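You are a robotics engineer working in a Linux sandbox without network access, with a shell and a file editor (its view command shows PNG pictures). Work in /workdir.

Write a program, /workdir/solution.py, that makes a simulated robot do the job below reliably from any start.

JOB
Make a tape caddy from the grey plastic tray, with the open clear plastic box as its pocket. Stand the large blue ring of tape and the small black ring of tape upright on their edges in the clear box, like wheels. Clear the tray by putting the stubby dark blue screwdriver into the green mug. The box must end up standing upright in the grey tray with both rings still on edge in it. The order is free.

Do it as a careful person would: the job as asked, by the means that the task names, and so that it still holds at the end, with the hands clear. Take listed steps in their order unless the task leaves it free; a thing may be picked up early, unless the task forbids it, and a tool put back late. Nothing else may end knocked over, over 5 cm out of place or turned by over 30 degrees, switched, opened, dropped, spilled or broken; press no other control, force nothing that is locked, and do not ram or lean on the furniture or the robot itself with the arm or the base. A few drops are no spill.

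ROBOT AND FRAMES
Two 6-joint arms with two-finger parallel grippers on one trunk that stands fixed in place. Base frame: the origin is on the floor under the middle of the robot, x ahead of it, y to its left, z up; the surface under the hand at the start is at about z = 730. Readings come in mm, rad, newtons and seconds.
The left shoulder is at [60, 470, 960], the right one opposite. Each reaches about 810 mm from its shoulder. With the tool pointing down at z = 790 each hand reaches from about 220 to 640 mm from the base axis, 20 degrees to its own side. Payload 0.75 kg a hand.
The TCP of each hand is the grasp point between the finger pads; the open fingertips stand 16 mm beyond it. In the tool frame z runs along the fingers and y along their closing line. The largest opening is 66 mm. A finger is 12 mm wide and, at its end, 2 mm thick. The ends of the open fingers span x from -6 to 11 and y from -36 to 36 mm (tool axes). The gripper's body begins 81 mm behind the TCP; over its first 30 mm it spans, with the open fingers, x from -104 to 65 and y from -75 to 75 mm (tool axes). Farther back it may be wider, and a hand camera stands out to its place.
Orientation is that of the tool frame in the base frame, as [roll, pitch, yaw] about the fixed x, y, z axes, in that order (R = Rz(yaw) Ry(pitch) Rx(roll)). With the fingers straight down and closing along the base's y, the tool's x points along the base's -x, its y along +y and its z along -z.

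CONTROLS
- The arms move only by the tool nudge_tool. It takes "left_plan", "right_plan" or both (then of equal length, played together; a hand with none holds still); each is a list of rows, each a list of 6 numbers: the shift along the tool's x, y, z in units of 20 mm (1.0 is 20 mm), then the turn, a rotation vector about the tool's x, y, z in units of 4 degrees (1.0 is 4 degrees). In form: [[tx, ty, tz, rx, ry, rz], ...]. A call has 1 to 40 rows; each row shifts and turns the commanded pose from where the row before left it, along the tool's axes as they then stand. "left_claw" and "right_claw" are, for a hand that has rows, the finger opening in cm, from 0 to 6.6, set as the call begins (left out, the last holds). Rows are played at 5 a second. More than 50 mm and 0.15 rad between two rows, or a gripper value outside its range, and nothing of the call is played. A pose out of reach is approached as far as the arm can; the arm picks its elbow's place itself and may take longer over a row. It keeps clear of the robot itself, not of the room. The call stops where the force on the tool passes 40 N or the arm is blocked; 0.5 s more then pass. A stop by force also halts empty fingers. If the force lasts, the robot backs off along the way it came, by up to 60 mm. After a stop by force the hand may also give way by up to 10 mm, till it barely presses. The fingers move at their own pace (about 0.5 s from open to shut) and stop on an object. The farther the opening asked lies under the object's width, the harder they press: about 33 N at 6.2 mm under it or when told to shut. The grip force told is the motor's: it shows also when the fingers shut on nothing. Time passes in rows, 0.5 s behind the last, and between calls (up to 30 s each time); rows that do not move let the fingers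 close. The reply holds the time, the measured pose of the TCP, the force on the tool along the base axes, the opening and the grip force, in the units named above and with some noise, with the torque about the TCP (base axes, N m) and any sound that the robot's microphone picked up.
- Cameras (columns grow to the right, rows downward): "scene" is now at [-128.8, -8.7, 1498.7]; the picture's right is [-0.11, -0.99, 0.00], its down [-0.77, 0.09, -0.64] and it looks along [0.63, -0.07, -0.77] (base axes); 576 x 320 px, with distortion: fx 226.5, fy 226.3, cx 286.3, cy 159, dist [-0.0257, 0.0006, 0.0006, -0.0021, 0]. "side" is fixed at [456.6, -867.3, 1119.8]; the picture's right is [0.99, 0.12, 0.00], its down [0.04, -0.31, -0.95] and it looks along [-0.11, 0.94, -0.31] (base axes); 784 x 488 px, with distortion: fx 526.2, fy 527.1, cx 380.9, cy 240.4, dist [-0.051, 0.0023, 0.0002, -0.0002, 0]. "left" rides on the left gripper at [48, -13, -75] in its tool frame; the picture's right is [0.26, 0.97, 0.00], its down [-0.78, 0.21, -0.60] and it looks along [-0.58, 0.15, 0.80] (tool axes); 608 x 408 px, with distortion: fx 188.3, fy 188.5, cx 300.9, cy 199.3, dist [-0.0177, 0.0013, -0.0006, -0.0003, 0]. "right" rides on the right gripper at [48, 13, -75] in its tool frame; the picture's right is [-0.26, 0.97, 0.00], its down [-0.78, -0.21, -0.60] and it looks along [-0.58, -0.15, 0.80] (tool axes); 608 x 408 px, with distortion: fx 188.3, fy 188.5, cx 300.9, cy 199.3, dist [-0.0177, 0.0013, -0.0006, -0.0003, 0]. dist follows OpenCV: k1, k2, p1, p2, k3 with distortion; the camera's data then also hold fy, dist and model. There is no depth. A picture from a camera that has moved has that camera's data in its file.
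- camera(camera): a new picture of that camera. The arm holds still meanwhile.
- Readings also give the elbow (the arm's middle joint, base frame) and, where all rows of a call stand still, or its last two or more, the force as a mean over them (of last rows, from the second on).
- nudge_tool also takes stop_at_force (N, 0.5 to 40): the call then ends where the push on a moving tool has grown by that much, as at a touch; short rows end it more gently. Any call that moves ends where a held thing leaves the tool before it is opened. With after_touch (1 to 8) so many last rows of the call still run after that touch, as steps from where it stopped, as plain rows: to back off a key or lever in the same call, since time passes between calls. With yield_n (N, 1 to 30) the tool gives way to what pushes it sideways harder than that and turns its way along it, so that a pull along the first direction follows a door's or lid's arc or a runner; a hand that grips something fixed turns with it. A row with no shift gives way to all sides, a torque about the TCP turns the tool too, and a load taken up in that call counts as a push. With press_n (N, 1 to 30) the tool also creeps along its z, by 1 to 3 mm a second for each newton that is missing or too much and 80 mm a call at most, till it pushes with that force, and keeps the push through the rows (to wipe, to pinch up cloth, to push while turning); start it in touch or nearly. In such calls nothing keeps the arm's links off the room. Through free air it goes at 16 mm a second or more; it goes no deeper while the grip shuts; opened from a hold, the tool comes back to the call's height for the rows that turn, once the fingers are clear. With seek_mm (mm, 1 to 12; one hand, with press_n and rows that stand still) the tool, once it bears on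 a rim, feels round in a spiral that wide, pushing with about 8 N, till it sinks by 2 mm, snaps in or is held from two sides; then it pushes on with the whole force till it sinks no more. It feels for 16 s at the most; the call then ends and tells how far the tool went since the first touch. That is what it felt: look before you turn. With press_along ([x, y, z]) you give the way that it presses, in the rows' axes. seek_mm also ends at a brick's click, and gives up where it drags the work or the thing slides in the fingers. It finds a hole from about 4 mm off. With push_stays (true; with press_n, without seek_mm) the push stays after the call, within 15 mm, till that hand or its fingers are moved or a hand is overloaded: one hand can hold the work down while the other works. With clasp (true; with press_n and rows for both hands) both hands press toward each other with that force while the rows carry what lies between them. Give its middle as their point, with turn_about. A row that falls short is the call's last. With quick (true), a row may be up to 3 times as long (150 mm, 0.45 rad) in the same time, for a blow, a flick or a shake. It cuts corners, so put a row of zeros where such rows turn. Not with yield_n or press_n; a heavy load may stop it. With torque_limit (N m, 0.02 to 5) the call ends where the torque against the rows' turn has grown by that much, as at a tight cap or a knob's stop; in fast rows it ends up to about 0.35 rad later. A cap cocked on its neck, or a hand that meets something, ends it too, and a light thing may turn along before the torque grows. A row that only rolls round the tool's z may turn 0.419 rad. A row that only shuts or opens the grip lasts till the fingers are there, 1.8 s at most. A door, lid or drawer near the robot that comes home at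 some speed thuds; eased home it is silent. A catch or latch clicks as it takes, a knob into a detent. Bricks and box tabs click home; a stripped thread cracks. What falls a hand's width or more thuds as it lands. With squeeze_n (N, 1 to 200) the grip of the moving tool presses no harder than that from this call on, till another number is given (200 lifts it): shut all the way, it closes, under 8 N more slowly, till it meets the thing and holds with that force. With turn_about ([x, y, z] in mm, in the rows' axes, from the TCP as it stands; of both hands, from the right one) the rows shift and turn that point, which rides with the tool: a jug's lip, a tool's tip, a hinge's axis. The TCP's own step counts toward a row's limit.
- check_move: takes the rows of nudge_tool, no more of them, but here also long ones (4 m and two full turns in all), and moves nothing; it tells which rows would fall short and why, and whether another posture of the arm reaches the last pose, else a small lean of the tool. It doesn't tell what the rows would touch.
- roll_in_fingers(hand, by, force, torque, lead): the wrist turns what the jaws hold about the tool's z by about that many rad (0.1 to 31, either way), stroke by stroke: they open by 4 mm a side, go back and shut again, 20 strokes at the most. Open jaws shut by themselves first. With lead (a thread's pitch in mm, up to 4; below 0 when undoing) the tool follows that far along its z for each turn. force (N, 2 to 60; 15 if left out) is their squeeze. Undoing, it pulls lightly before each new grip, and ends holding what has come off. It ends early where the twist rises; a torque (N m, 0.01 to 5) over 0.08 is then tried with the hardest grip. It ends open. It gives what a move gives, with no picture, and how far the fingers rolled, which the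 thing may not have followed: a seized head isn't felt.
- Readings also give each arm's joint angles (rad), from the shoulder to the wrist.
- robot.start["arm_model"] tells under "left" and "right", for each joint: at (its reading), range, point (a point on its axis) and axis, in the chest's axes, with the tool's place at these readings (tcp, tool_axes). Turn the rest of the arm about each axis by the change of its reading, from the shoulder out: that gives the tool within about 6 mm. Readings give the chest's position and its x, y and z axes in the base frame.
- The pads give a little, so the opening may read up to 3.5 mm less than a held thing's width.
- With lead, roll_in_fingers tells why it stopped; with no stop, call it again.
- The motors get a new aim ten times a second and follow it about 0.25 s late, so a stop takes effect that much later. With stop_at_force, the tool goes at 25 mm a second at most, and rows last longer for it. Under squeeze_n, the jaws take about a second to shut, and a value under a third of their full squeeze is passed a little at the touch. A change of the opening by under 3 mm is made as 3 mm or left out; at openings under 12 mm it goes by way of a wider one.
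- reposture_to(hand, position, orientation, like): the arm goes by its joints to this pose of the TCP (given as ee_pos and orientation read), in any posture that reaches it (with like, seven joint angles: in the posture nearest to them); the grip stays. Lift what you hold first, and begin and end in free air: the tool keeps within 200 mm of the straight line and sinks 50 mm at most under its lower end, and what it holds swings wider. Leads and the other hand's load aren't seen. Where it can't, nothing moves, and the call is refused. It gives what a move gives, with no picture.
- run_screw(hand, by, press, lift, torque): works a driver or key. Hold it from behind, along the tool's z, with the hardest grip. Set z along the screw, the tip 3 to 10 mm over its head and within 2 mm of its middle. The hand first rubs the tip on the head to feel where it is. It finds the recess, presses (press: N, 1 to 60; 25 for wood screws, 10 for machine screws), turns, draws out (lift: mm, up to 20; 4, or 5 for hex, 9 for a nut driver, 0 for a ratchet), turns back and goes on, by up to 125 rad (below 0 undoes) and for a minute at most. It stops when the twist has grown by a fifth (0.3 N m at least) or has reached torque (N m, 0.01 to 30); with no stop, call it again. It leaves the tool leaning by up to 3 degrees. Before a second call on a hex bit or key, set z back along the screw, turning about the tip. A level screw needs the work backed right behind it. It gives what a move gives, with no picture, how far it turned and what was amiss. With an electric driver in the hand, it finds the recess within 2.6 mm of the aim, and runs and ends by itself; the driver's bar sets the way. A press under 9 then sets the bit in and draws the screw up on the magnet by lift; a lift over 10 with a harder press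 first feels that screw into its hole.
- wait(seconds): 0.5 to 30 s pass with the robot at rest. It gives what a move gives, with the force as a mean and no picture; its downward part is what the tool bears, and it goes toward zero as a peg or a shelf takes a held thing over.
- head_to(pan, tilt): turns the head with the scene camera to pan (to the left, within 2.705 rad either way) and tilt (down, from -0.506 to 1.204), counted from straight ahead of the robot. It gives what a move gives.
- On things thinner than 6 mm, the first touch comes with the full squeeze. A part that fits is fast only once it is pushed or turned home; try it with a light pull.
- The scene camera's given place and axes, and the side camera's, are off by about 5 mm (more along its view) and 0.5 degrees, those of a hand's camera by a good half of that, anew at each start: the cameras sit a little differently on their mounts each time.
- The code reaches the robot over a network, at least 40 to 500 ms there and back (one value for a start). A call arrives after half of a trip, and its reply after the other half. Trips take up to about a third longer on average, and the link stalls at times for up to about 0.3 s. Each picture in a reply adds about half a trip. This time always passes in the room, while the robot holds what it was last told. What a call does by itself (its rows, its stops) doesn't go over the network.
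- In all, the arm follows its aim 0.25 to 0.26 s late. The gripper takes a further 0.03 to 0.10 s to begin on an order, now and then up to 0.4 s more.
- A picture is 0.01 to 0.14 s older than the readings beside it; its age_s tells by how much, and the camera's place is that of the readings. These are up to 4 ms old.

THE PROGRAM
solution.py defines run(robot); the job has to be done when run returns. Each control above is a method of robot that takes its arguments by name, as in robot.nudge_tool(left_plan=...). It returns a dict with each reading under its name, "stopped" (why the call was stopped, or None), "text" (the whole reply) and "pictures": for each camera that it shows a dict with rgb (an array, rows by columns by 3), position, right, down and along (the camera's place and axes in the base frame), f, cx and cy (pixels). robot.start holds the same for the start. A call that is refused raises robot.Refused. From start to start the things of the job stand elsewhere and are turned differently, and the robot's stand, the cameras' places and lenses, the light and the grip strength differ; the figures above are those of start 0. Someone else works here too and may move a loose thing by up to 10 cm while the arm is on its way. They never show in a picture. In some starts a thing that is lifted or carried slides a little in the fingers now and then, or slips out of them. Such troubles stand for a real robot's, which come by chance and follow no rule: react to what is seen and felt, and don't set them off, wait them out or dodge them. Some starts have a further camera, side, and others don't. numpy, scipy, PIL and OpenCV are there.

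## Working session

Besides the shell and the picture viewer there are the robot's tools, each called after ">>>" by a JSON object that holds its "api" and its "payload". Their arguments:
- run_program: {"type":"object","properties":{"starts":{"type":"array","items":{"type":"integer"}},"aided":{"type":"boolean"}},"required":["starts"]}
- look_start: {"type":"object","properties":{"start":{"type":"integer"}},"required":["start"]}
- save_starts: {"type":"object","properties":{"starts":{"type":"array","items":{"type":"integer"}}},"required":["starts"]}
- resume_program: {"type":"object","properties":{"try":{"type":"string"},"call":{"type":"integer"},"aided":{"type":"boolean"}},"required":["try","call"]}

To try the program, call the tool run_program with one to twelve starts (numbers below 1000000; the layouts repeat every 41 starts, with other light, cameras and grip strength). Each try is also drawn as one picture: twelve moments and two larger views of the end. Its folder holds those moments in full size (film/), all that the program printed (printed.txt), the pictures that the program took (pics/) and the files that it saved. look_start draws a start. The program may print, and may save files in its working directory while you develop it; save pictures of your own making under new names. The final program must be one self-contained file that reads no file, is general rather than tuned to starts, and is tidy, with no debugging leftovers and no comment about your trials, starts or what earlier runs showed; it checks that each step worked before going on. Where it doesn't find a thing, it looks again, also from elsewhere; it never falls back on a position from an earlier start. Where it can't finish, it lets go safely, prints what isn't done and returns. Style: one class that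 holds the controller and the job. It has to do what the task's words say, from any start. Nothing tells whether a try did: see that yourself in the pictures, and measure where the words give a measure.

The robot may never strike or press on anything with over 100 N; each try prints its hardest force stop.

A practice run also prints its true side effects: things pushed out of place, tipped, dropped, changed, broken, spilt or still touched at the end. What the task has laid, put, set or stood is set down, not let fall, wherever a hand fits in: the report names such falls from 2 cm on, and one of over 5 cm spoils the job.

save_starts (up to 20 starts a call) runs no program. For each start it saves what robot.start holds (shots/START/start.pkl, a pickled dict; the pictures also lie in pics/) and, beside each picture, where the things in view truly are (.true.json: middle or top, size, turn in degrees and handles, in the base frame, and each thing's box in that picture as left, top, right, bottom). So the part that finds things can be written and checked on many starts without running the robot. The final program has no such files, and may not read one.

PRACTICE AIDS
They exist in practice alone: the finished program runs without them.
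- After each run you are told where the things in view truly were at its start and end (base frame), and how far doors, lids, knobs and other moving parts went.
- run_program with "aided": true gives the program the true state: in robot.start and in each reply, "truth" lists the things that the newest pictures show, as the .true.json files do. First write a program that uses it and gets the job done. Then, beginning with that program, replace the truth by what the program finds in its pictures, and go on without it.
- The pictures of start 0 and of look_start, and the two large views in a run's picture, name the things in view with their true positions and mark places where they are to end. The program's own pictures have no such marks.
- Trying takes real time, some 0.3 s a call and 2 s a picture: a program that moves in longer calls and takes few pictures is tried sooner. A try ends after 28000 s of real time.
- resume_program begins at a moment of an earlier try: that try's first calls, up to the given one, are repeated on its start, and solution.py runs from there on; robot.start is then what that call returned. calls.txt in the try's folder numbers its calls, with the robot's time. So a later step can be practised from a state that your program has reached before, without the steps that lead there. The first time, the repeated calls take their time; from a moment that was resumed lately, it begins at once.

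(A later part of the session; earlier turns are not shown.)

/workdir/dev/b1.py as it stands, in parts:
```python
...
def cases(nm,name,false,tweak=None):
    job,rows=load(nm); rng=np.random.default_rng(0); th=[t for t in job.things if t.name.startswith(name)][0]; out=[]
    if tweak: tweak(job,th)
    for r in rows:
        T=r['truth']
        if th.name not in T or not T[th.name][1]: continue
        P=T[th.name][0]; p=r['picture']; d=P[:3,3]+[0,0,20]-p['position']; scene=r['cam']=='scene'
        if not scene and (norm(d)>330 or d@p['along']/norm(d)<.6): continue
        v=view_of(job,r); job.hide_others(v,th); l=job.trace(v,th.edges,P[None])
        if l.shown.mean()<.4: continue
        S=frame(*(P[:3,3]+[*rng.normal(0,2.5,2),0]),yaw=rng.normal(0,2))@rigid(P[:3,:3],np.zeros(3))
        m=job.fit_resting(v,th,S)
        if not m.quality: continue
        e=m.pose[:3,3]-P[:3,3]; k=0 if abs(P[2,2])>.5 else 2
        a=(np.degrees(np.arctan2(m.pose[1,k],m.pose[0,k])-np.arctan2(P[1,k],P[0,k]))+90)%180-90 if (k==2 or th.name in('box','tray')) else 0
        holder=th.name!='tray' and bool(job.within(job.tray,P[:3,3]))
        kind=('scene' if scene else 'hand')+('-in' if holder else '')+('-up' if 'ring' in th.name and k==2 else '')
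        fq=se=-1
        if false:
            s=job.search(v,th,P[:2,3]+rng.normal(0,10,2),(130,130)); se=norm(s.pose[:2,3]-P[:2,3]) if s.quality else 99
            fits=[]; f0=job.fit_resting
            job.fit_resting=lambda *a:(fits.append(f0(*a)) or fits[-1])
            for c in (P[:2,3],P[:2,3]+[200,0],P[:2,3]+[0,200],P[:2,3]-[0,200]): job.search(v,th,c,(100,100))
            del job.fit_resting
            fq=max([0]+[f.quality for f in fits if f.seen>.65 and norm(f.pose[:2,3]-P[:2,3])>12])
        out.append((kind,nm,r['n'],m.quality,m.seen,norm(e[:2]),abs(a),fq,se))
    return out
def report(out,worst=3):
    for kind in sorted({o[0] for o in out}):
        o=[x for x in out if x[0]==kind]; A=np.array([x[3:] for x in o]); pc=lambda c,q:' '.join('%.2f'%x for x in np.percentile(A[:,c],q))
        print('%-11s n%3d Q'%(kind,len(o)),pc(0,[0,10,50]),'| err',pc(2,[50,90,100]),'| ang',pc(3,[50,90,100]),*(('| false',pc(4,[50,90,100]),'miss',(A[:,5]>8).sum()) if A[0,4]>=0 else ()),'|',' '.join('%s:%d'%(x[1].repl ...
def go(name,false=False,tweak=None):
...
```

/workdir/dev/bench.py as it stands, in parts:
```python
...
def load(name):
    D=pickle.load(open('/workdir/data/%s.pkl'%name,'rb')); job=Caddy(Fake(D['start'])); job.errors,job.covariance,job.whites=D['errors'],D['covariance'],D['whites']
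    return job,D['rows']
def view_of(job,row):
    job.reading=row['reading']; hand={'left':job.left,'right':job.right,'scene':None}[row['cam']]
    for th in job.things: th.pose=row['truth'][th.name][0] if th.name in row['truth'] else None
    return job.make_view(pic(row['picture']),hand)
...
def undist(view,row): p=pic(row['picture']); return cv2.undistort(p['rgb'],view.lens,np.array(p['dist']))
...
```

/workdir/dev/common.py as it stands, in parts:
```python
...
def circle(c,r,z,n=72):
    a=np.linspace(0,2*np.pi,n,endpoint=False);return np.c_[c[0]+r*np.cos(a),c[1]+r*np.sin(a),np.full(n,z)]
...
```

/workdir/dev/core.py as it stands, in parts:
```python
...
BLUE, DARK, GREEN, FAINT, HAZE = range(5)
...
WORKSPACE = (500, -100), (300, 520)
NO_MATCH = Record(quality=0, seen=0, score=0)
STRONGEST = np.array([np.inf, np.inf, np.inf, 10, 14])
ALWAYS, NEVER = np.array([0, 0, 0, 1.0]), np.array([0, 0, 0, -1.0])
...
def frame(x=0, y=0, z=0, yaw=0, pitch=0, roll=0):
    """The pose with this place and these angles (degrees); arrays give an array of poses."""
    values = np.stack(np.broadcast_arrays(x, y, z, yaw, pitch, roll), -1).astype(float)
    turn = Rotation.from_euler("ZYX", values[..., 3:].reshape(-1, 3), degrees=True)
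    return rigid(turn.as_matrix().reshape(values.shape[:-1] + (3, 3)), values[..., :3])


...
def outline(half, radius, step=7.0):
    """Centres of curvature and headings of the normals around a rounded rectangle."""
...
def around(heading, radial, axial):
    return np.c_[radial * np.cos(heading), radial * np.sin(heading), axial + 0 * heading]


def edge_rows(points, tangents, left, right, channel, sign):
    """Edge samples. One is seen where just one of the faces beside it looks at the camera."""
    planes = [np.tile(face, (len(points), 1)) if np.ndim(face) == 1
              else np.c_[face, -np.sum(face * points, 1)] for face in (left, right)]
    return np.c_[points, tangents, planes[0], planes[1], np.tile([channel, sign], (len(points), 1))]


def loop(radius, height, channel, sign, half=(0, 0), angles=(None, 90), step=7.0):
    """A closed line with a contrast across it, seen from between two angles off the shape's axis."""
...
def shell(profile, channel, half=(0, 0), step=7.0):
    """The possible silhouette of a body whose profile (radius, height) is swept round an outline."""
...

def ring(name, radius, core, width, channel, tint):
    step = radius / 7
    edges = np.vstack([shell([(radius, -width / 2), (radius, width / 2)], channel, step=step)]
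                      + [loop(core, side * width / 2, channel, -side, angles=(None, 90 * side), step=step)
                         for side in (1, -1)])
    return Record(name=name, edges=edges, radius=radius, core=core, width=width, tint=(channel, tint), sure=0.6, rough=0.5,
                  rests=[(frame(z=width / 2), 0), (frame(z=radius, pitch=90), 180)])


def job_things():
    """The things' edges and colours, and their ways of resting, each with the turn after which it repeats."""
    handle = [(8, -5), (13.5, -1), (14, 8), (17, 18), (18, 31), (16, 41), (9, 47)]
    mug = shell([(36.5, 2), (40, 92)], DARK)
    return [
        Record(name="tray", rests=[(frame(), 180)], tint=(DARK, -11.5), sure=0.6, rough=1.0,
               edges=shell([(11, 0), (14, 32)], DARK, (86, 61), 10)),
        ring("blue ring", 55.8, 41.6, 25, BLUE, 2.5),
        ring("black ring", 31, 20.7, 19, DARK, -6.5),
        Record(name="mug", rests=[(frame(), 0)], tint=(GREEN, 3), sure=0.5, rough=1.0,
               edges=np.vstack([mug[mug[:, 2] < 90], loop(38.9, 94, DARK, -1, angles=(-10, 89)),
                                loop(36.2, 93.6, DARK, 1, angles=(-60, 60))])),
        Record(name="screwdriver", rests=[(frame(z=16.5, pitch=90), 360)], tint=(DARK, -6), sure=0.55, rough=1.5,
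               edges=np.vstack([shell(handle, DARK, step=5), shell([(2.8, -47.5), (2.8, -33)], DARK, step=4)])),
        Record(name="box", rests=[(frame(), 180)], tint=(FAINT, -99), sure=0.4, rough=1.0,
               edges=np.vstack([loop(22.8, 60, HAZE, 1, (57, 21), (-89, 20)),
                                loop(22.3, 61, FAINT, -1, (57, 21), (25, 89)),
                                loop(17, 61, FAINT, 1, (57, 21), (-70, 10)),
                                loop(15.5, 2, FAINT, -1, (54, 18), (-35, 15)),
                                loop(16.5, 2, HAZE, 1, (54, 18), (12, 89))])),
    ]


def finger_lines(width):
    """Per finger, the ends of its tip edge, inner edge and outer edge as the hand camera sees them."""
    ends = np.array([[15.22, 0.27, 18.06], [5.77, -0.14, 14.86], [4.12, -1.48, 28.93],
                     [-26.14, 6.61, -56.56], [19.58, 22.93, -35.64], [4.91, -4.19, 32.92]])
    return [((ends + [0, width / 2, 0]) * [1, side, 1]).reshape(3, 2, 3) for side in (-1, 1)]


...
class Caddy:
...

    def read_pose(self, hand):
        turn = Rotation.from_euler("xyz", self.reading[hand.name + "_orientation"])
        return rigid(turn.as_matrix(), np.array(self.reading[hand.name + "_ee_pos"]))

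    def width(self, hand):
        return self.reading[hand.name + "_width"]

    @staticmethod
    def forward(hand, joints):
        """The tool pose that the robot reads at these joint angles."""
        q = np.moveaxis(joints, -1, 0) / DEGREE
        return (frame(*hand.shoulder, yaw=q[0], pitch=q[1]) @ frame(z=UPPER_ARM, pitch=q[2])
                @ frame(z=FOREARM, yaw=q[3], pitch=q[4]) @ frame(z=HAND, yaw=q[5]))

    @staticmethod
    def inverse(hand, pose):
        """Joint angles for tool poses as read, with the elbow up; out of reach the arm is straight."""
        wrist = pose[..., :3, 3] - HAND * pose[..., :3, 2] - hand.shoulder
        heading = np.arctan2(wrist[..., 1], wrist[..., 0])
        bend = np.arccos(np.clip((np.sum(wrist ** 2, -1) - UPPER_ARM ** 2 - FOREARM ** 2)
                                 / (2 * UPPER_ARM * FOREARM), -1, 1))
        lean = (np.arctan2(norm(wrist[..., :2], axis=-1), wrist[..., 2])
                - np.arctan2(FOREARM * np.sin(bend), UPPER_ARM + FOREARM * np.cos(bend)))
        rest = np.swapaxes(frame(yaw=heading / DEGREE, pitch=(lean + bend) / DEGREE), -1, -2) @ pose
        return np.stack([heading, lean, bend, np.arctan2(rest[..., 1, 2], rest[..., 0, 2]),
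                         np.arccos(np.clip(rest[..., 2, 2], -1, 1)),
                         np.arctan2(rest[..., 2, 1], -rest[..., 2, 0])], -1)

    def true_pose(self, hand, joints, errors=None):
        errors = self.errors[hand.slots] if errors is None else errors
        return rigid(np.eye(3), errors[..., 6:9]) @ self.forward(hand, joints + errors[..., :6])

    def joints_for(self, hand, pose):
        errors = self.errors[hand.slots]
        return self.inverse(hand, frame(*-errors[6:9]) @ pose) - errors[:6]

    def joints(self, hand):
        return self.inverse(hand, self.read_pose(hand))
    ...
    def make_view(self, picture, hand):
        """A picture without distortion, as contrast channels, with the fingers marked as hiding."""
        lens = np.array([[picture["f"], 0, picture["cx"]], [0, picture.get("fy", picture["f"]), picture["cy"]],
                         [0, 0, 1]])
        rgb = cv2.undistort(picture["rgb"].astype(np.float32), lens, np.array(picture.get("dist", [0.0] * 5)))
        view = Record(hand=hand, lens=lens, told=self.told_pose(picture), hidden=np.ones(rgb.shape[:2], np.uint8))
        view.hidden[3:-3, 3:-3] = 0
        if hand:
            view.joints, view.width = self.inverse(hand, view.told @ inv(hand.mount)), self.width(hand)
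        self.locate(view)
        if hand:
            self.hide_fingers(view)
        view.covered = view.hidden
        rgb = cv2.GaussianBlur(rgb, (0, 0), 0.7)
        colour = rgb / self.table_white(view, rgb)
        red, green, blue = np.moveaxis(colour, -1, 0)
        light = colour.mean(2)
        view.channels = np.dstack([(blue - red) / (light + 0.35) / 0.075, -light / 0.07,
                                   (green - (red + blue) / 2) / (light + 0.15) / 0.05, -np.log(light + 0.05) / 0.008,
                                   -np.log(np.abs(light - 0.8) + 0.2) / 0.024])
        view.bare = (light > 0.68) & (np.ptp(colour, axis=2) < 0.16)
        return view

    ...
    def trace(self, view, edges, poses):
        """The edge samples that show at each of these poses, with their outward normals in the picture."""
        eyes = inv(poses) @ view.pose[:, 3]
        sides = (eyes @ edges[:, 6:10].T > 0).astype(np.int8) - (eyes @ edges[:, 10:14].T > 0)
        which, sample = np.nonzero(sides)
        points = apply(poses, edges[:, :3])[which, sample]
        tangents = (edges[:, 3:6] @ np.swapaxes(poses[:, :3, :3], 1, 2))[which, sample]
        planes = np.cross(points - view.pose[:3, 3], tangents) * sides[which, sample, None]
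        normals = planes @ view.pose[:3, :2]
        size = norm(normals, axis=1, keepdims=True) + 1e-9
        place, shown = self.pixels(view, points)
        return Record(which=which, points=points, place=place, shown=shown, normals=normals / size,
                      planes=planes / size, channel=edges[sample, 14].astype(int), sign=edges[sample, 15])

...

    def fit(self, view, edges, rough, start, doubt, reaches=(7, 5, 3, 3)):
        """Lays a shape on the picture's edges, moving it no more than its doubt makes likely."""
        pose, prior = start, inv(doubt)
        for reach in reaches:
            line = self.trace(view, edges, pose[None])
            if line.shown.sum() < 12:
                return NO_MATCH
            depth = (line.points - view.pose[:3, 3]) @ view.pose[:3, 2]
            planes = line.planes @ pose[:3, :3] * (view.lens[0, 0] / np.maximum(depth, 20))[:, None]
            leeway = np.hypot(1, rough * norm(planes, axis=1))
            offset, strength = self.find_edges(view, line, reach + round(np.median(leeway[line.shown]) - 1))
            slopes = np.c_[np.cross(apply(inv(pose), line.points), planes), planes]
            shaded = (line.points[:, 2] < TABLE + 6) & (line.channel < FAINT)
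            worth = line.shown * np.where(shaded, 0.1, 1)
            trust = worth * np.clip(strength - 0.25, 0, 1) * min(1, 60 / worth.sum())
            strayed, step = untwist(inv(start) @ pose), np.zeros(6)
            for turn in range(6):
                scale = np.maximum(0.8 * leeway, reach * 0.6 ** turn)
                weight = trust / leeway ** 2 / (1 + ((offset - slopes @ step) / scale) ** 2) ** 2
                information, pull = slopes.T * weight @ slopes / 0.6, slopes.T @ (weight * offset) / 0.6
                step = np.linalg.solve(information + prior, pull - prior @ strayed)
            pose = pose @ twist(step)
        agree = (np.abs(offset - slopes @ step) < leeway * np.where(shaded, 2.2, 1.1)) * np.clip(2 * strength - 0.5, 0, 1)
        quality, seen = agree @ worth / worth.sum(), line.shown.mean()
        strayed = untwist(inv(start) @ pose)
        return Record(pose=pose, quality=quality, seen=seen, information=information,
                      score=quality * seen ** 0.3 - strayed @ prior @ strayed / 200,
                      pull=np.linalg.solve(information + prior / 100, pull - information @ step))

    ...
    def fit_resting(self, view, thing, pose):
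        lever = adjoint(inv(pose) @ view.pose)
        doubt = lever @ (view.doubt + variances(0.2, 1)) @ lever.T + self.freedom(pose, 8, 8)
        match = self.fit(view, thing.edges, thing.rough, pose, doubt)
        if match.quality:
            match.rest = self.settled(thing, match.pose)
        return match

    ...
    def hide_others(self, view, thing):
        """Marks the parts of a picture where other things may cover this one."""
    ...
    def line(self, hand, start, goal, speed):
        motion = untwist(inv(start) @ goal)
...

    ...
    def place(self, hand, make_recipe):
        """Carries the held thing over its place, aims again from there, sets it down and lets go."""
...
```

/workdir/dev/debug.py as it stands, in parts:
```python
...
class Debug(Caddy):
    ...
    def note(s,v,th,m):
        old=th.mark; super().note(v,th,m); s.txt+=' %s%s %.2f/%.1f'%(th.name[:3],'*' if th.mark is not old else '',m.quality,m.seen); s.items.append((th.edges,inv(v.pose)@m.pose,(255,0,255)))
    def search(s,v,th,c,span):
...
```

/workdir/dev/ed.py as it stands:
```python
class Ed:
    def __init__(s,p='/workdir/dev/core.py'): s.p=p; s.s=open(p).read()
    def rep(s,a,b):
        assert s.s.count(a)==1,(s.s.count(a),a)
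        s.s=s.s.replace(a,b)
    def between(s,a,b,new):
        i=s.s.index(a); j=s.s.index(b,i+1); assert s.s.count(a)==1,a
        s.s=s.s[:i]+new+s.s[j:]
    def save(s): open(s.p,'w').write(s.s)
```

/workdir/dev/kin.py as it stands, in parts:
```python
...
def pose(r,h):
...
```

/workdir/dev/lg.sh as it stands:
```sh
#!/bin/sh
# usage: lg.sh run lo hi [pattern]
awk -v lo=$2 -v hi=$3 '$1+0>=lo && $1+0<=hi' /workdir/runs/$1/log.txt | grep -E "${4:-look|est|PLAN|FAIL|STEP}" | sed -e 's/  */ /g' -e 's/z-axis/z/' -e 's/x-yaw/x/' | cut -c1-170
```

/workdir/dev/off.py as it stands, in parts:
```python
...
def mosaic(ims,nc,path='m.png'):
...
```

```bash
cd /workdir/dev; python3 - <<'EOF'
from ed import Ed
e=Ed()
e.between('''        Record(name="box"''','''    ]


def finger_lines''','''        Record(name="box", rests=[(frame(), 180)], tint=(FAINT, -99), sure=0.4, rough=1.0,
               edges=np.vstack([loop(24.6, 59, HAZE, 1, (57, 21), (-89, 15)),
                                nearby(loop(22.3, 59, FAINT, -1, (57, 21), (-89, 22))),
                                loop(22.8, 60, FAINT, -1, (57, 21), (22, 89)),
                                nearby(loop(19.2, 56.5, FAINT, 1, (57, 21), (-75, 8))),
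                                loop(14, 9, FAINT, -1, (54, 18), (-45, 18)),
                                loop(17.5, 3, HAZE, 1, (54, 18), (8, 89))])),
''')
e.rep('''    return np.c_[points, tangents, planes[0], planes[1], np.tile([channel, sign], (len(points), 1))]
''','''    return np.c_[points, tangents, planes[0], planes[1], np.tile([channel, sign, np.inf], (len(points), 1))]


def nearby(rows):
    """Marks edge samples as fine detail that shows only from close by."""
    return np.c_[rows[:, :-1], np.full(len(rows), 330)]
''')
e.rep('''        which, sample = np.nonzero(sides)
''','''        which, sample = np.nonzero(sides * (norm(eyes, axis=1, keepdims=True) < edges[:, 16]))
''')
e.between('''    @staticmethod
    def find_edges''','''    def fit(self''','''    @staticmethod
    def slopes_across(view, line, reach):
        """The contrast across each edge sample, in half-pixel steps along its normal."""
        steps = np.arange(-reach - 1.5, reach + 1.51, 0.5)
        spots = (line.place[:, None] + steps[:, None] * line.normals[:, None]).astype(np.float32)
        along = np.float32(line.normals[:, None, ::-1] * [1, -1] * (2 if view.hand else 0.7))
        values = sum(cv2.remap(view.channels, spots + side * along, None, cv2.INTER_LINEAR) for side in (-1, 0, 1))
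        values = values[np.arange(len(spots)), :, line.channel] / 3
        hidden = cv2.remap(view.hidden, spots, None, cv2.INTER_NEAREST, borderValue=1)[:, 2:-2]
        return (values[:, :-4] - values[:, 4:]) / 2 * line.sign[:, None] * (hidden == 0)

    def find_edges(self, view, line, reach):
        """How far along each normal the likeliest edge lies, and how strong it is."""
        slope, steps = self.slopes_across(view, line, reach), np.arange(-reach, reach + 0.1, 0.5)
        before, peak, after = slope[:, :-2], slope[:, 1:-1], slope[:, 2:]
        strength = np.maximum(peak, 0) * (peak >= before) * (peak > after) * (before * after != 0)
        strength *= peak < STRONGEST[line.channel, None]
        best = np.arange(len(slope)), np.argmax(strength / (strength + 1.5) * (1 - 0.5 * (steps / reach) ** 2), 1)
        bend = np.minimum(before[best] - 2 * peak[best] + after[best], -1e-6)
        offset = steps[best[1]] + np.clip((before[best] - after[best]) / bend / 4, -0.5, 0.5)
        return offset, strength[best]

''')
e.rep('''        quality, seen = agree @ worth / worth.sum(), line.shown.mean()
''','''        line.place += (slopes @ step)[:, None] * line.normals
        contrast = self.slopes_across(view, line, 0)[:, 1]
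        signed = np.clip(contrast / SCALE, -1, 1) * (contrast < STRONGEST[line.channel])
        quality, seen = (MIX * signed + (1 - MIX) * agree) @ worth / worth.sum(), line.shown.mean()
''')
e.rep("NO_MATCH =","import os; MIX=float(os.environ.get('MIX',1)); SCALE=float(os.environ.get('SCALE',.8))\nNO_MATCH =")
e.save()
EOF
export OMP_NUM_THREADS=1; time python3 b1.py box f; python3 b1.py scr,bla,blu,mug,tray
```

```text
== box
hand        n 51 Q 0.36 0.52 0.77 | err 0.95 2.51 8.76 | ang 0.39 0.79 3.70 | false 0.49 0.61 0.69 miss 6 | 011.5:43 011.4:39 010.1:27
hand-in     n 44 Q 0.33 0.60 0.72 | err 1.14 1.83 5.33 | ang 0.63 1.37 5.44 | false 0.38 0.55 0.68 miss 16 | 011.3:182 011.5:107 010.0:100
scene       n 12 Q 0.60 0.65 0.85 | err 1.74 2.82 3.76 | ang 0.59 2.45 2.60 | false 0.63 0.67 0.68 miss 1 | 011.4:4 011.4:66 011.2:4
scene-in    n  5 Q 0.59 0.59 0.65 | err 1.55 2.51 2.72 | ang 0.82 1.25 1.31 | false 0.69 0.78 0.79 miss 2 | 011.7:151 011.7:193 011.7:179
== scr
hand        n 27 Q 0.55 0.71 0.80 | err 1.37 3.47 4.96 | ang 1.56 1.92 2.20 | 011.3:53 011.4:87 011.5:50
hand-in     n 60 Q 0.30 0.46 0.64 | err 1.91 4.50 5.21 | ang 1.44 3.32 4.03 | 011.4:45 011.5:36 011.4:57
scene-in    n 12 Q 0.75 0.78 0.86 | err 1.63 2.80 3.01 | ang 1.10 2.90 3.82 | 011.6:4 011.6:19 011.9:4
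== bla
hand        n 61 Q 0.62 0.95 0.99 | err 1.10 2.09 2.53 | ang 0.00 0.00 0.00 | 011.4:60 011.7:105 011.7:110
hand-in-up  n 13 Q 0.44 0.46 0.62 | err 0.76 1.49 2.30 | ang 0.18 0.45 0.54 | 010.0:188 011.8:170 011.2:151
hand-up     n 50 Q 0.48 0.49 0.60 | err 0.70 1.22 2.01 | ang 0.30 0.67 0.91 | 011.7:141 011.7:187 011.7:145
scene       n 13 Q 0.50 0.51 0.59 | err 1.76 2.48 2.54 | ang 0.00 0.00 0.00 | 011.6:19 011.6:4 010.1:4
scene-in-up n  1 Q 0.64 0.64 0.64 | err 3.63 3.63 3.63 | ang 1.18 1.18 1.18 | 011.3:174
scene-up    n  3 Q 0.66 0.66 0.67 | err 1.54 1.69 1.72 | ang 0.89 1.01 1.04 | 011.7:151 011.7:179 011.7:193
== blu
hand        n 77 Q 0.97 1.00 1.00 | err 0.79 1.31 2.02 | ang 0.00 0.00 0.00 | 010.1:145 010.1:73 010.0:81
hand-in-up  n  5 Q 0.54 0.65 0.99 | err 0.81 1.80 1.85 | ang 0.31 0.51 0.56 | 010.0:185 010.0:188 011.6:181
hand-up     n 19 Q 0.51 0.52 1.00 | err 0.93 1.85 2.08 | ang 0.39 0.72 1.41 | 010.0:165 011.3:160 011.8:168
scene       n 16 Q 0.82 0.93 0.99 | err 1.14 1.84 2.08 | ang 0.00 0.00 0.00 | 010.1:4 011.6:19 011.6:4
scene-up    n  1 Q 0.57 0.57 0.57 | err 4.39 4.39 4.39 | ang 5.56 5.56 5.56 | 011.3:174
== mug
hand        n 31 Q 0.50 0.69 0.85 | err 1.06 3.05 9.37 | ang 0.00 0.00 0.00 | 011.3:6 011.8:6 010.0:10
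scene       n 17 Q 0.43 0.47 0.58 | err 2.04 3.59 4.30 | ang 0.00 0.00 0.00 | 011.6:19 010.0:4 011.9:4
== tray
hand        n121 Q 0.47 0.79 0.91 | err 1.06 3.08 5.69 | ang 0.17 0.66 2.17 | 011.2:102 011.3:96 011.8:98
scene       n 17 Q 1.00 1.00 1.00 | err 1.46 2.14 2.58 | ang 0.17 0.27 0.37 | 011.6:4 011.6:19 011.5:109
real	2m49.340s
user	5m16.960s
sys	0m14.510s
```

```bash
cd /workdir/dev; cat > v4.py <<'EOF'
# v4.py thing run:n ... : zoomed fit at the true pose; green agrees, red disagrees, yellow weak
from bench import *
from off import mosaic
ims=[]
for a in sys.argv[1:]:
    name,run,n=a.split(':'); job,rows=load(run.replace('.','_start')); r=[x for x in rows if x['n']==int(n)][0]; v=view_of(job,r); th=[t for t in job.things if t.name.startswith(name)][0]
    job.hide_others(v,th); m=job.fit_resting(v,th,th.pose); l=job.trace(v,th.edges,m.pose[None]); c=job.slopes_across(v,l,0)[:,1]
    im=undist(v,r).astype(np.float32)/job.whites[r['cam']]; u=l.place; mid=(u.min(0)+u.max(0))/2; s=440/(np.ptp(u,axis=0).max()+20)
    M=np.array([[s,0,225-s*mid[0]],[0,s,225-s*mid[1]]]); im=(np.clip(cv2.warpAffine(im,M,(450,450),flags=cv2.INTER_CUBIC),0,1.1)**.7*235).astype(np.uint8)
    for q,x,sh,ch in zip(u,c,l.shown,l.channel):
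        if sh: cv2.circle(im,tuple(((M@[*q,1])*16).astype(int)),28,(0,0,255) if x>STRONGEST[ch] else (0,255,0) if x>.6 else (255,0,0) if x<-.2 else (255,255,0),-1,cv2.LINE_AA,4)
    cv2.putText(im,'%s %.2f/%.1f'%(a,m.quality,m.seen),(5,20),0,.6,(255,0,255),2); ims.append(im)
mosaic(ims,4,'m.png')
EOF
python3 v4.py box:011.5:43 box:010.1:27 box:011.3:182 box:011.5:107 scr:011.4:45 scr:011.5:36 scr:011.3:53 bla:011.7:141 bla:010.0:188 blu:010.0:165 bla:011.6:4 mug:011.3:6
```

```text
(no output)
```

View /workdir/dev/m.png

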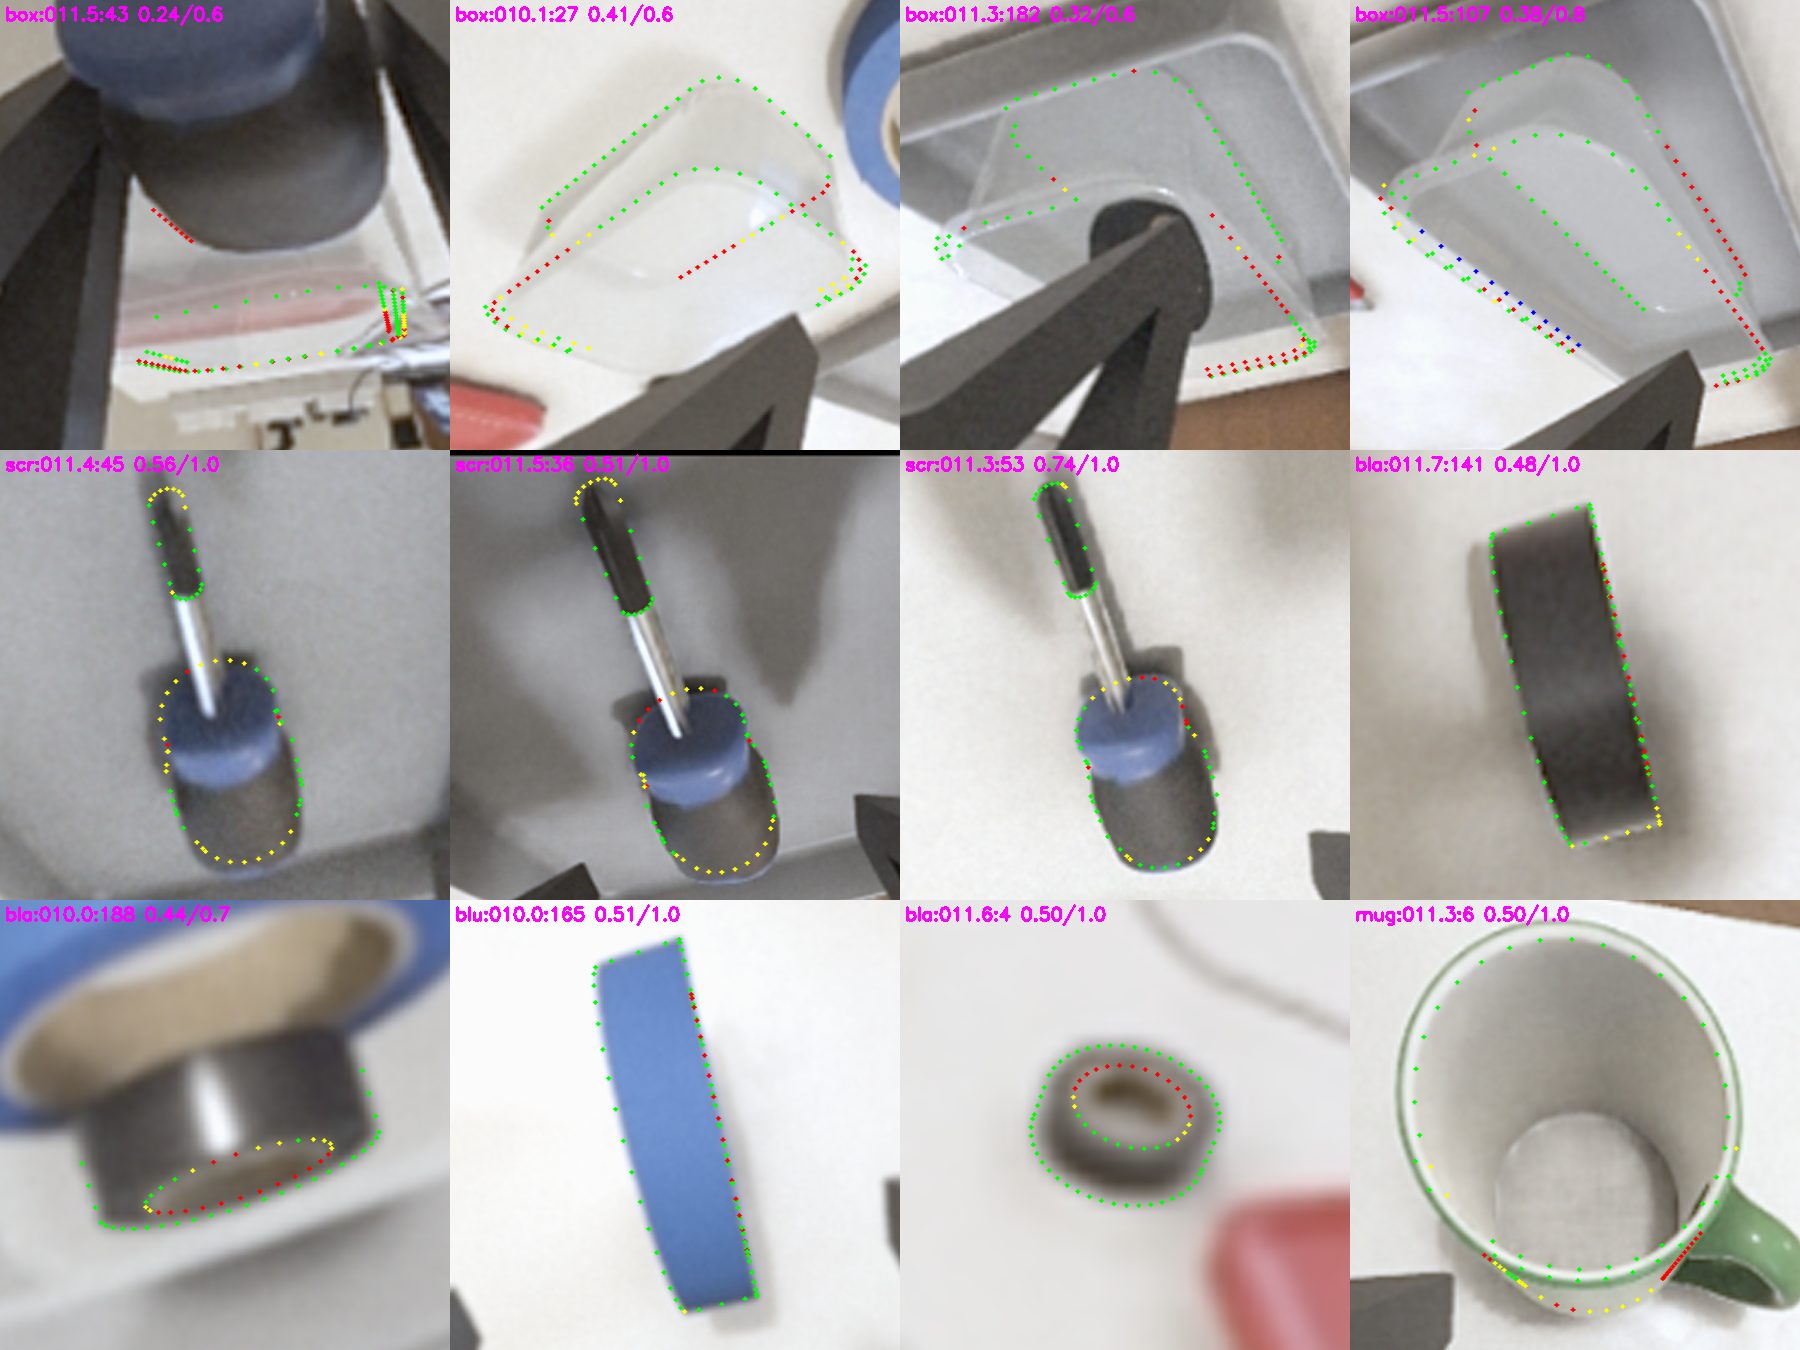

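```bash
cd /workdir/dev; python3 - <<'EOF'
from ed import Ed
e=Ed()
e.between('''def ring(name''','''def job_things''','''def ring(name, radius, core, width, channel, tint):
    centres, heading, _ = outline((0, 0), core, radius / 7)
    holes = [edge_rows(around(heading, core, side * width / 2), around(heading + np.pi / 2, 1, 0),
                       np.array([0, 0, side, -width / 2 - 70]), NEVER, channel, -side) for side in (1, -1)]
    edges = np.vstack([shell([(radius, -width / 2), (radius, width / 2)], channel, step=radius / 7),
                       np.vstack(holes) if core > 30 else nearby(np.vstack(holes))])
    return Record(name=name, edges=edges, radius=radius, width=width, tint=(channel, tint), sure=0.6, rough=0.5,
                  rests=[(frame(z=width / 2), 0), (frame(z=radius, pitch=90), 180)])


''')
e.rep("-light / 0.07,","-np.log(red + 0.25) / 0.08,")
e.rep("tint=(DARK, -11.5)","tint=(DARK, -0.6)")
e.rep("19, DARK, -6.5)","19, DARK, 4)")
e.rep("tint=(DARK, -6)","tint=(DARK, 4.5)")
e.save()
e=Ed('b1.py')
e.rep("        if false:\n","        if th.name=='box' and not scene and -d[2]/norm(d)<.77: kind+='-obl'\n        if false and (scene or rng.random()<.35) and 'obl' not in kind:\n")
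e.rep("norm(f.pose[:2,3]-P[:2,3])>12","norm(f.pose[:2,3]-P[:2,3])>(60 if th.name in('box','tray') else 30)")
e.rep("""*(('| false',pc(4,[50,90,100]),'miss',(A[:,5]>8).sum()) if A[0,4]>=0 else ())""","""*(('| false',np.percentile(A[A[:,4]>=0,4],[50,90,100]).round(2),'miss %d/%d'%((A[:,5]>8).sum(),(A[:,4]>=0).sum()),[x[1][6:]+':%d'%x[2] for x in o if x[8]>8][:3]) if A[:,4].max()>=0 else ())""")
e.save()
EOF
export OMP_NUM_THREADS=1; for m in 1 0.5; do echo MIX $m; MIX=$m python3 b1.py box,scr,bla,mug f; done
```

```text
MIX 1
== box
hand        n 33 Q 0.52 0.64 0.80 | err 0.85 2.09 3.78 | ang 0.29 0.76 0.85 | false [0.   0.23 0.33] miss 0/4 [] | 010.1:15 011.2:25 011.7:15
hand-in     n 38 Q 0.61 0.63 0.74 | err 1.07 1.58 1.75 | ang 0.62 1.36 1.75 | false [0.25 0.48 0.5 ] miss 4/11 ['art0:188', 'art1:182', 'art6:126'] | 011.7:187 011.7:163 011.7:167
hand-in-obl n  6 Q 0.32 0.35 0.50 | err 1.86 3.69 5.27 | ang 0.48 3.20 5.29 | 011.3:182 011.5:107 010.0:100
hand-obl    n 18 Q 0.03 0.41 0.59 | err 1.78 4.20 6.66 | ang 0.43 0.72 2.34 | 011.5:43 011.4:39 010.1:27
scene       n 12 Q 0.60 0.67 0.85 | err 1.73 3.61 3.76 | ang 0.56 1.61 2.60 | false [0.62 0.67 0.68] miss 1/12 ['art4:4'] | 011.4:4 011.4:66 011.2:4
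scene-in    n  5 Q 0.59 0.59 0.63 | err 1.16 3.32 3.59 | ang 0.63 1.20 1.26 | false [0.55 0.56 0.56] miss 3/5 ['art3:174', 'art7:179', 'art7:193'] | 011.7:193 011.7:151 011.7:179
== scr
hand        n 27 Q 0.67 0.72 0.84 | err 1.61 2.97 4.81 | ang 1.50 1.89 2.03 | false [0.7  0.72 0.72] miss 0/4 [] | 010.1:43 011.4:87 011.7:52
hand-in     n 60 Q 0.41 0.54 0.65 | err 1.02 3.47 4.52 | ang 1.38 2.51 3.78 | false [0.5  0.6  0.65] miss 0/11 [] | 011.6:35 011.5:30 011.4:41
scene-in    n 12 Q 0.75 0.77 0.88 | err 1.27 1.92 2.06 | ang 1.13 1.47 2.61 | false [0.72 0.74 0.75] miss 0/12 [] | 011.6:4 011.6:19 011.9:4
== bla
hand        n 61 Q 0.62 0.97 1.00 | err 1.12 2.05 2.63 | ang 0.00 0.00 0.00 | false [0.34 0.51 0.53] miss 0/10 [] | 011.4:60 011.7:105 011.7:94
hand-in-up  n 14 Q 0.82 0.97 1.00 | err 0.74 1.78 2.93 | ang 0.33 0.59 0.88 | false [0.55 0.66 0.66] miss 0/4 [] | 011.8:170 011.2:151 010.0:141
hand-up     n 50 Q 0.84 0.86 0.94 | err 0.84 1.48 2.20 | ang 0.47 0.86 1.13 | false [0.51 0.6  0.91] miss 0/11 [] | 011.7:141 011.7:155 011.7:133
scene       n 13 Q 1.00 1.00 1.00 | err 2.42 3.75 3.96 | ang 0.00 0.00 0.00 | false [0.84 0.89 0.9 ] miss 3/13 ['art1:4', 'art6:4', 'art7:4'] | 010.1:4 011.5:109 011.6:4
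scene-in-up n  1 Q 1.00 1.00 1.00 | err 5.21 5.21 5.21 | ang 2.75 2.75 2.75 | false [0.72 0.72 0.72] miss 0/1 [] | 011.3:174
scene-up    n  3 Q 1.00 1.00 1.00 | err 0.91 1.06 1.10 | ang 4.20 4.27 4.29 | false [0.83 0.84 0.84] miss 0/3 [] | 011.7:151 011.7:179 011.7:193
== mug
hand        n 31 Q 0.51 0.69 0.87 | err 1.17 3.03 6.72 | ang 0.00 0.00 0.00 | false [0.14 0.66 0.83] miss 3/4 ['art1:43', 'art3:73', 'art4:79'] | 011.3:6 011.8:6 011.7:6
scene       n 17 Q 0.45 0.48 0.54 | err 2.51 3.55 3.81 | ang 0.00 0.00 0.00 | false [0.   0.13 0.35] miss 2/17 ['art3:174', 'art7:193'] | 011.9:4 011.8:4 011.2:4
MIX 0.5
== box
hand        n 33 Q 0.61 0.70 0.79 | err 0.85 2.09 3.78 | ang 0.29 0.76 0.85 | false [0.   0.26 0.37] miss 0/4 [] | 010.1:15 011.2:25 011.7:15
hand-in     n 38 Q 0.56 0.64 0.68 | err 1.07 1.58 1.75 | ang 0.62 1.36 1.75 | false [0.26 0.42 0.43] miss 4/11 ['art0:188', 'art1:182', 'art6:126'] | 010.0:188 010.0:132 011.7:187
hand-in-obl n  6 Q 0.44 0.45 0.53 | err 1.86 3.69 5.27 | ang 0.48 3.20 5.29 | 011.5:107 011.3:182 011.6:115
hand-obl    n 18 Q 0.25 0.49 0.64 | err 1.78 4.20 6.66 | ang 0.43 0.72 2.34 | 011.5:43 011.4:39 010.1:27
scene       n 12 Q 0.66 0.69 0.87 | err 1.73 3.61 3.76 | ang 0.56 1.61 2.60 | false [0.59 0.62 0.64] miss 0/12 [] | 011.4:4 011.4:66 011.5:4
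scene-in    n  5 Q 0.62 0.62 0.65 | err 1.16 3.32 3.59 | ang 0.63 1.20 1.26 | false [0.49 0.5  0.51] miss 2/5 ['art3:174', 'art7:193'] | 011.7:193 011.7:151 011.7:179
== scr
hand        n 27 Q 0.69 0.76 0.88 | err 1.61 2.97 4.81 | ang 1.50 1.89 2.03 | false [0.7  0.74 0.75] miss 0/4 [] | 011.4:87 010.1:43 010.0:50
hand-in     n 60 Q 0.53 0.59 0.70 | err 1.02 3.47 4.52 | ang 1.38 2.51 3.78 | false [0.46 0.55 0.62] miss 0/11 [] | 011.6:35 011.4:41 011.4:70
scene-in    n 12 Q 0.74 0.76 0.89 | err 1.27 1.92 2.06 | ang 1.13 1.47 2.61 | false [0.7  0.72 0.73] miss 0/12 [] | 011.6:4 011.6:19 011.4:66
== bla
hand        n 61 Q 0.60 0.96 0.99 | err 1.12 2.05 2.63 | ang 0.00 0.00 0.00 | false [0.31 0.46 0.52] miss 0/10 [] | 011.4:60 011.7:105 011.7:94
hand-in-up  n 14 Q 0.80 0.93 0.99 | err 0.74 1.78 2.93 | ang 0.33 0.59 0.88 | false [0.5  0.58 0.58] miss 0/4 [] | 011.8:170 010.0:188 011.6:181
hand-up     n 50 Q 0.83 0.84 0.92 | err 0.84 1.48 2.20 | ang 0.47 0.86 1.13 | false [0.43 0.47 0.85] miss 0/11 [] | 011.7:141 011.7:187 011.7:155
scene       n 13 Q 1.00 1.00 1.00 | err 2.42 3.75 3.96 | ang 0.00 0.00 0.00 | false [0.8  0.86 0.86] miss 0/13 [] | 011.4:4 010.1:4 011.5:109
scene-in-up n  1 Q 0.92 0.92 0.92 | err 5.21 5.21 5.21 | ang 2.75 2.75 2.75 | false [0.67 0.67 0.67] miss 0/1 [] | 011.3:174
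scene-up    n  3 Q 1.00 1.00 1.00 | err 0.91 1.06 1.10 | ang 4.20 4.27 4.29 | false [0.73 0.75 0.75] miss 0/3 [] | 011.7:151 011.7:179 011.7:193
== mug
hand        n 31 Q 0.62 0.71 0.86 | err 1.17 3.03 6.72 | ang 0.00 0.00 0.00 | false [0.14 0.66 0.82] miss 3/4 ['art1:43', 'art3:73', 'art4:79'] | 011.3:6 010.1:38 011.8:6
scene       n 17 Q 0.53 0.55 0.64 | err 2.51 3.55 3.81 | ang 0.00 0.00 0.00 | false [0.   0.13 0.33] miss 2/17 ['art3:174', 'art7:193'] | 011.9:4 011.6:19 011.3:174
```

```bash
cd /workdir; for s in 6 3 7; do dev/lg.sh 011_start$s 40 90 'look l|STEP' | head -8; echo; done; python3 - <<'EOF'
import sys,cv2,re; sys.path.insert(0,'dev')
from off import mosaic
ims=[]
for r in ('011_start6','011_start3','011_start7'):
    n=[int(l.split()[0]) for l in open(f'runs/{r}/log.txt') if 'look l' in l and 'HELD' in l][-1]
    m=[int(l.split()[0]) for l in open(f'runs/{r}/log.txt') if 'look l' in l and int(l.split()[0])>n][0]
    ims+=[cv2.imread(f'runs/{r}/o{k:03d}.jpg')[...,::-1] for k in (n,m)]
mosaic(ims[::2]+ims[1::2],3,'dev/m.png')
EOF
```

```text
 47 STEP
 51 look l ['scr'] scr* 0.83/1.0 (box 0.34/0.6)
 55 look l ['scr'] scr* 0.89/1.0
 60 look l [] HELD 0.91/0.6 n1 rot[-0.9 4. 0.7] sh[-0.2 -0.5 1.1] w5.1
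 63 look l [] HELD 0.84/0.6 n1 rot[-0.3 -0.3 -0. ] sh[-0. 0. -0.2] w5.1
 70 look l [] (mug 0.12/1.0) [mug?45 0.00/0.0] [mug?130 0.81/1.0] mug* 0.81/1.0
 70 STEP

 53 STEP
 56 look l ['scr'] blu 1.00/0.9 scr* 0.87/1.0
 59 look l ['scr'] blu 1.00/0.8 scr* 0.91/1.0
 64 look l [] HELD 0.89/0.5 n1 rot[0.1 7.1 0.8] sh[-2.1 -0. 4.6] w4.9
 66 look l [] HELD 0.59/0.5 n43 rot[0.3 0.5 0.6] sh[-0.1 -0.3 0.6] w4.9 blu 1.00/0.8 box 0.67/0.4
 73 look l [] tra 0.93/0.6 blu 1.00/0.8 mug 0.87/1.0 box 0.76/0.7
 73 STEP

 52 STEP
 56 look l ['scr'] scr* 0.86/1.0 box 0.92/0.6
 61 look l ['scr'] scr* 0.92/1.0
 68 look l [] HELD 0.89/0.5 n1 rot[-0.2 7.7 0.6] sh[-3. -0. 3.8] w5.0 box 0.82/0.4
 71 look l [] HELD 0.84/0.5 n1 rot[-0.1 1.8 -0.3] sh[-1.2 0.3 1.2] w5.0
 81 look l [] tra 1.00/0.5 blu 0.98/0.6 mug 0.87/1.0 box 0.54/0.6
 81 STEP
```

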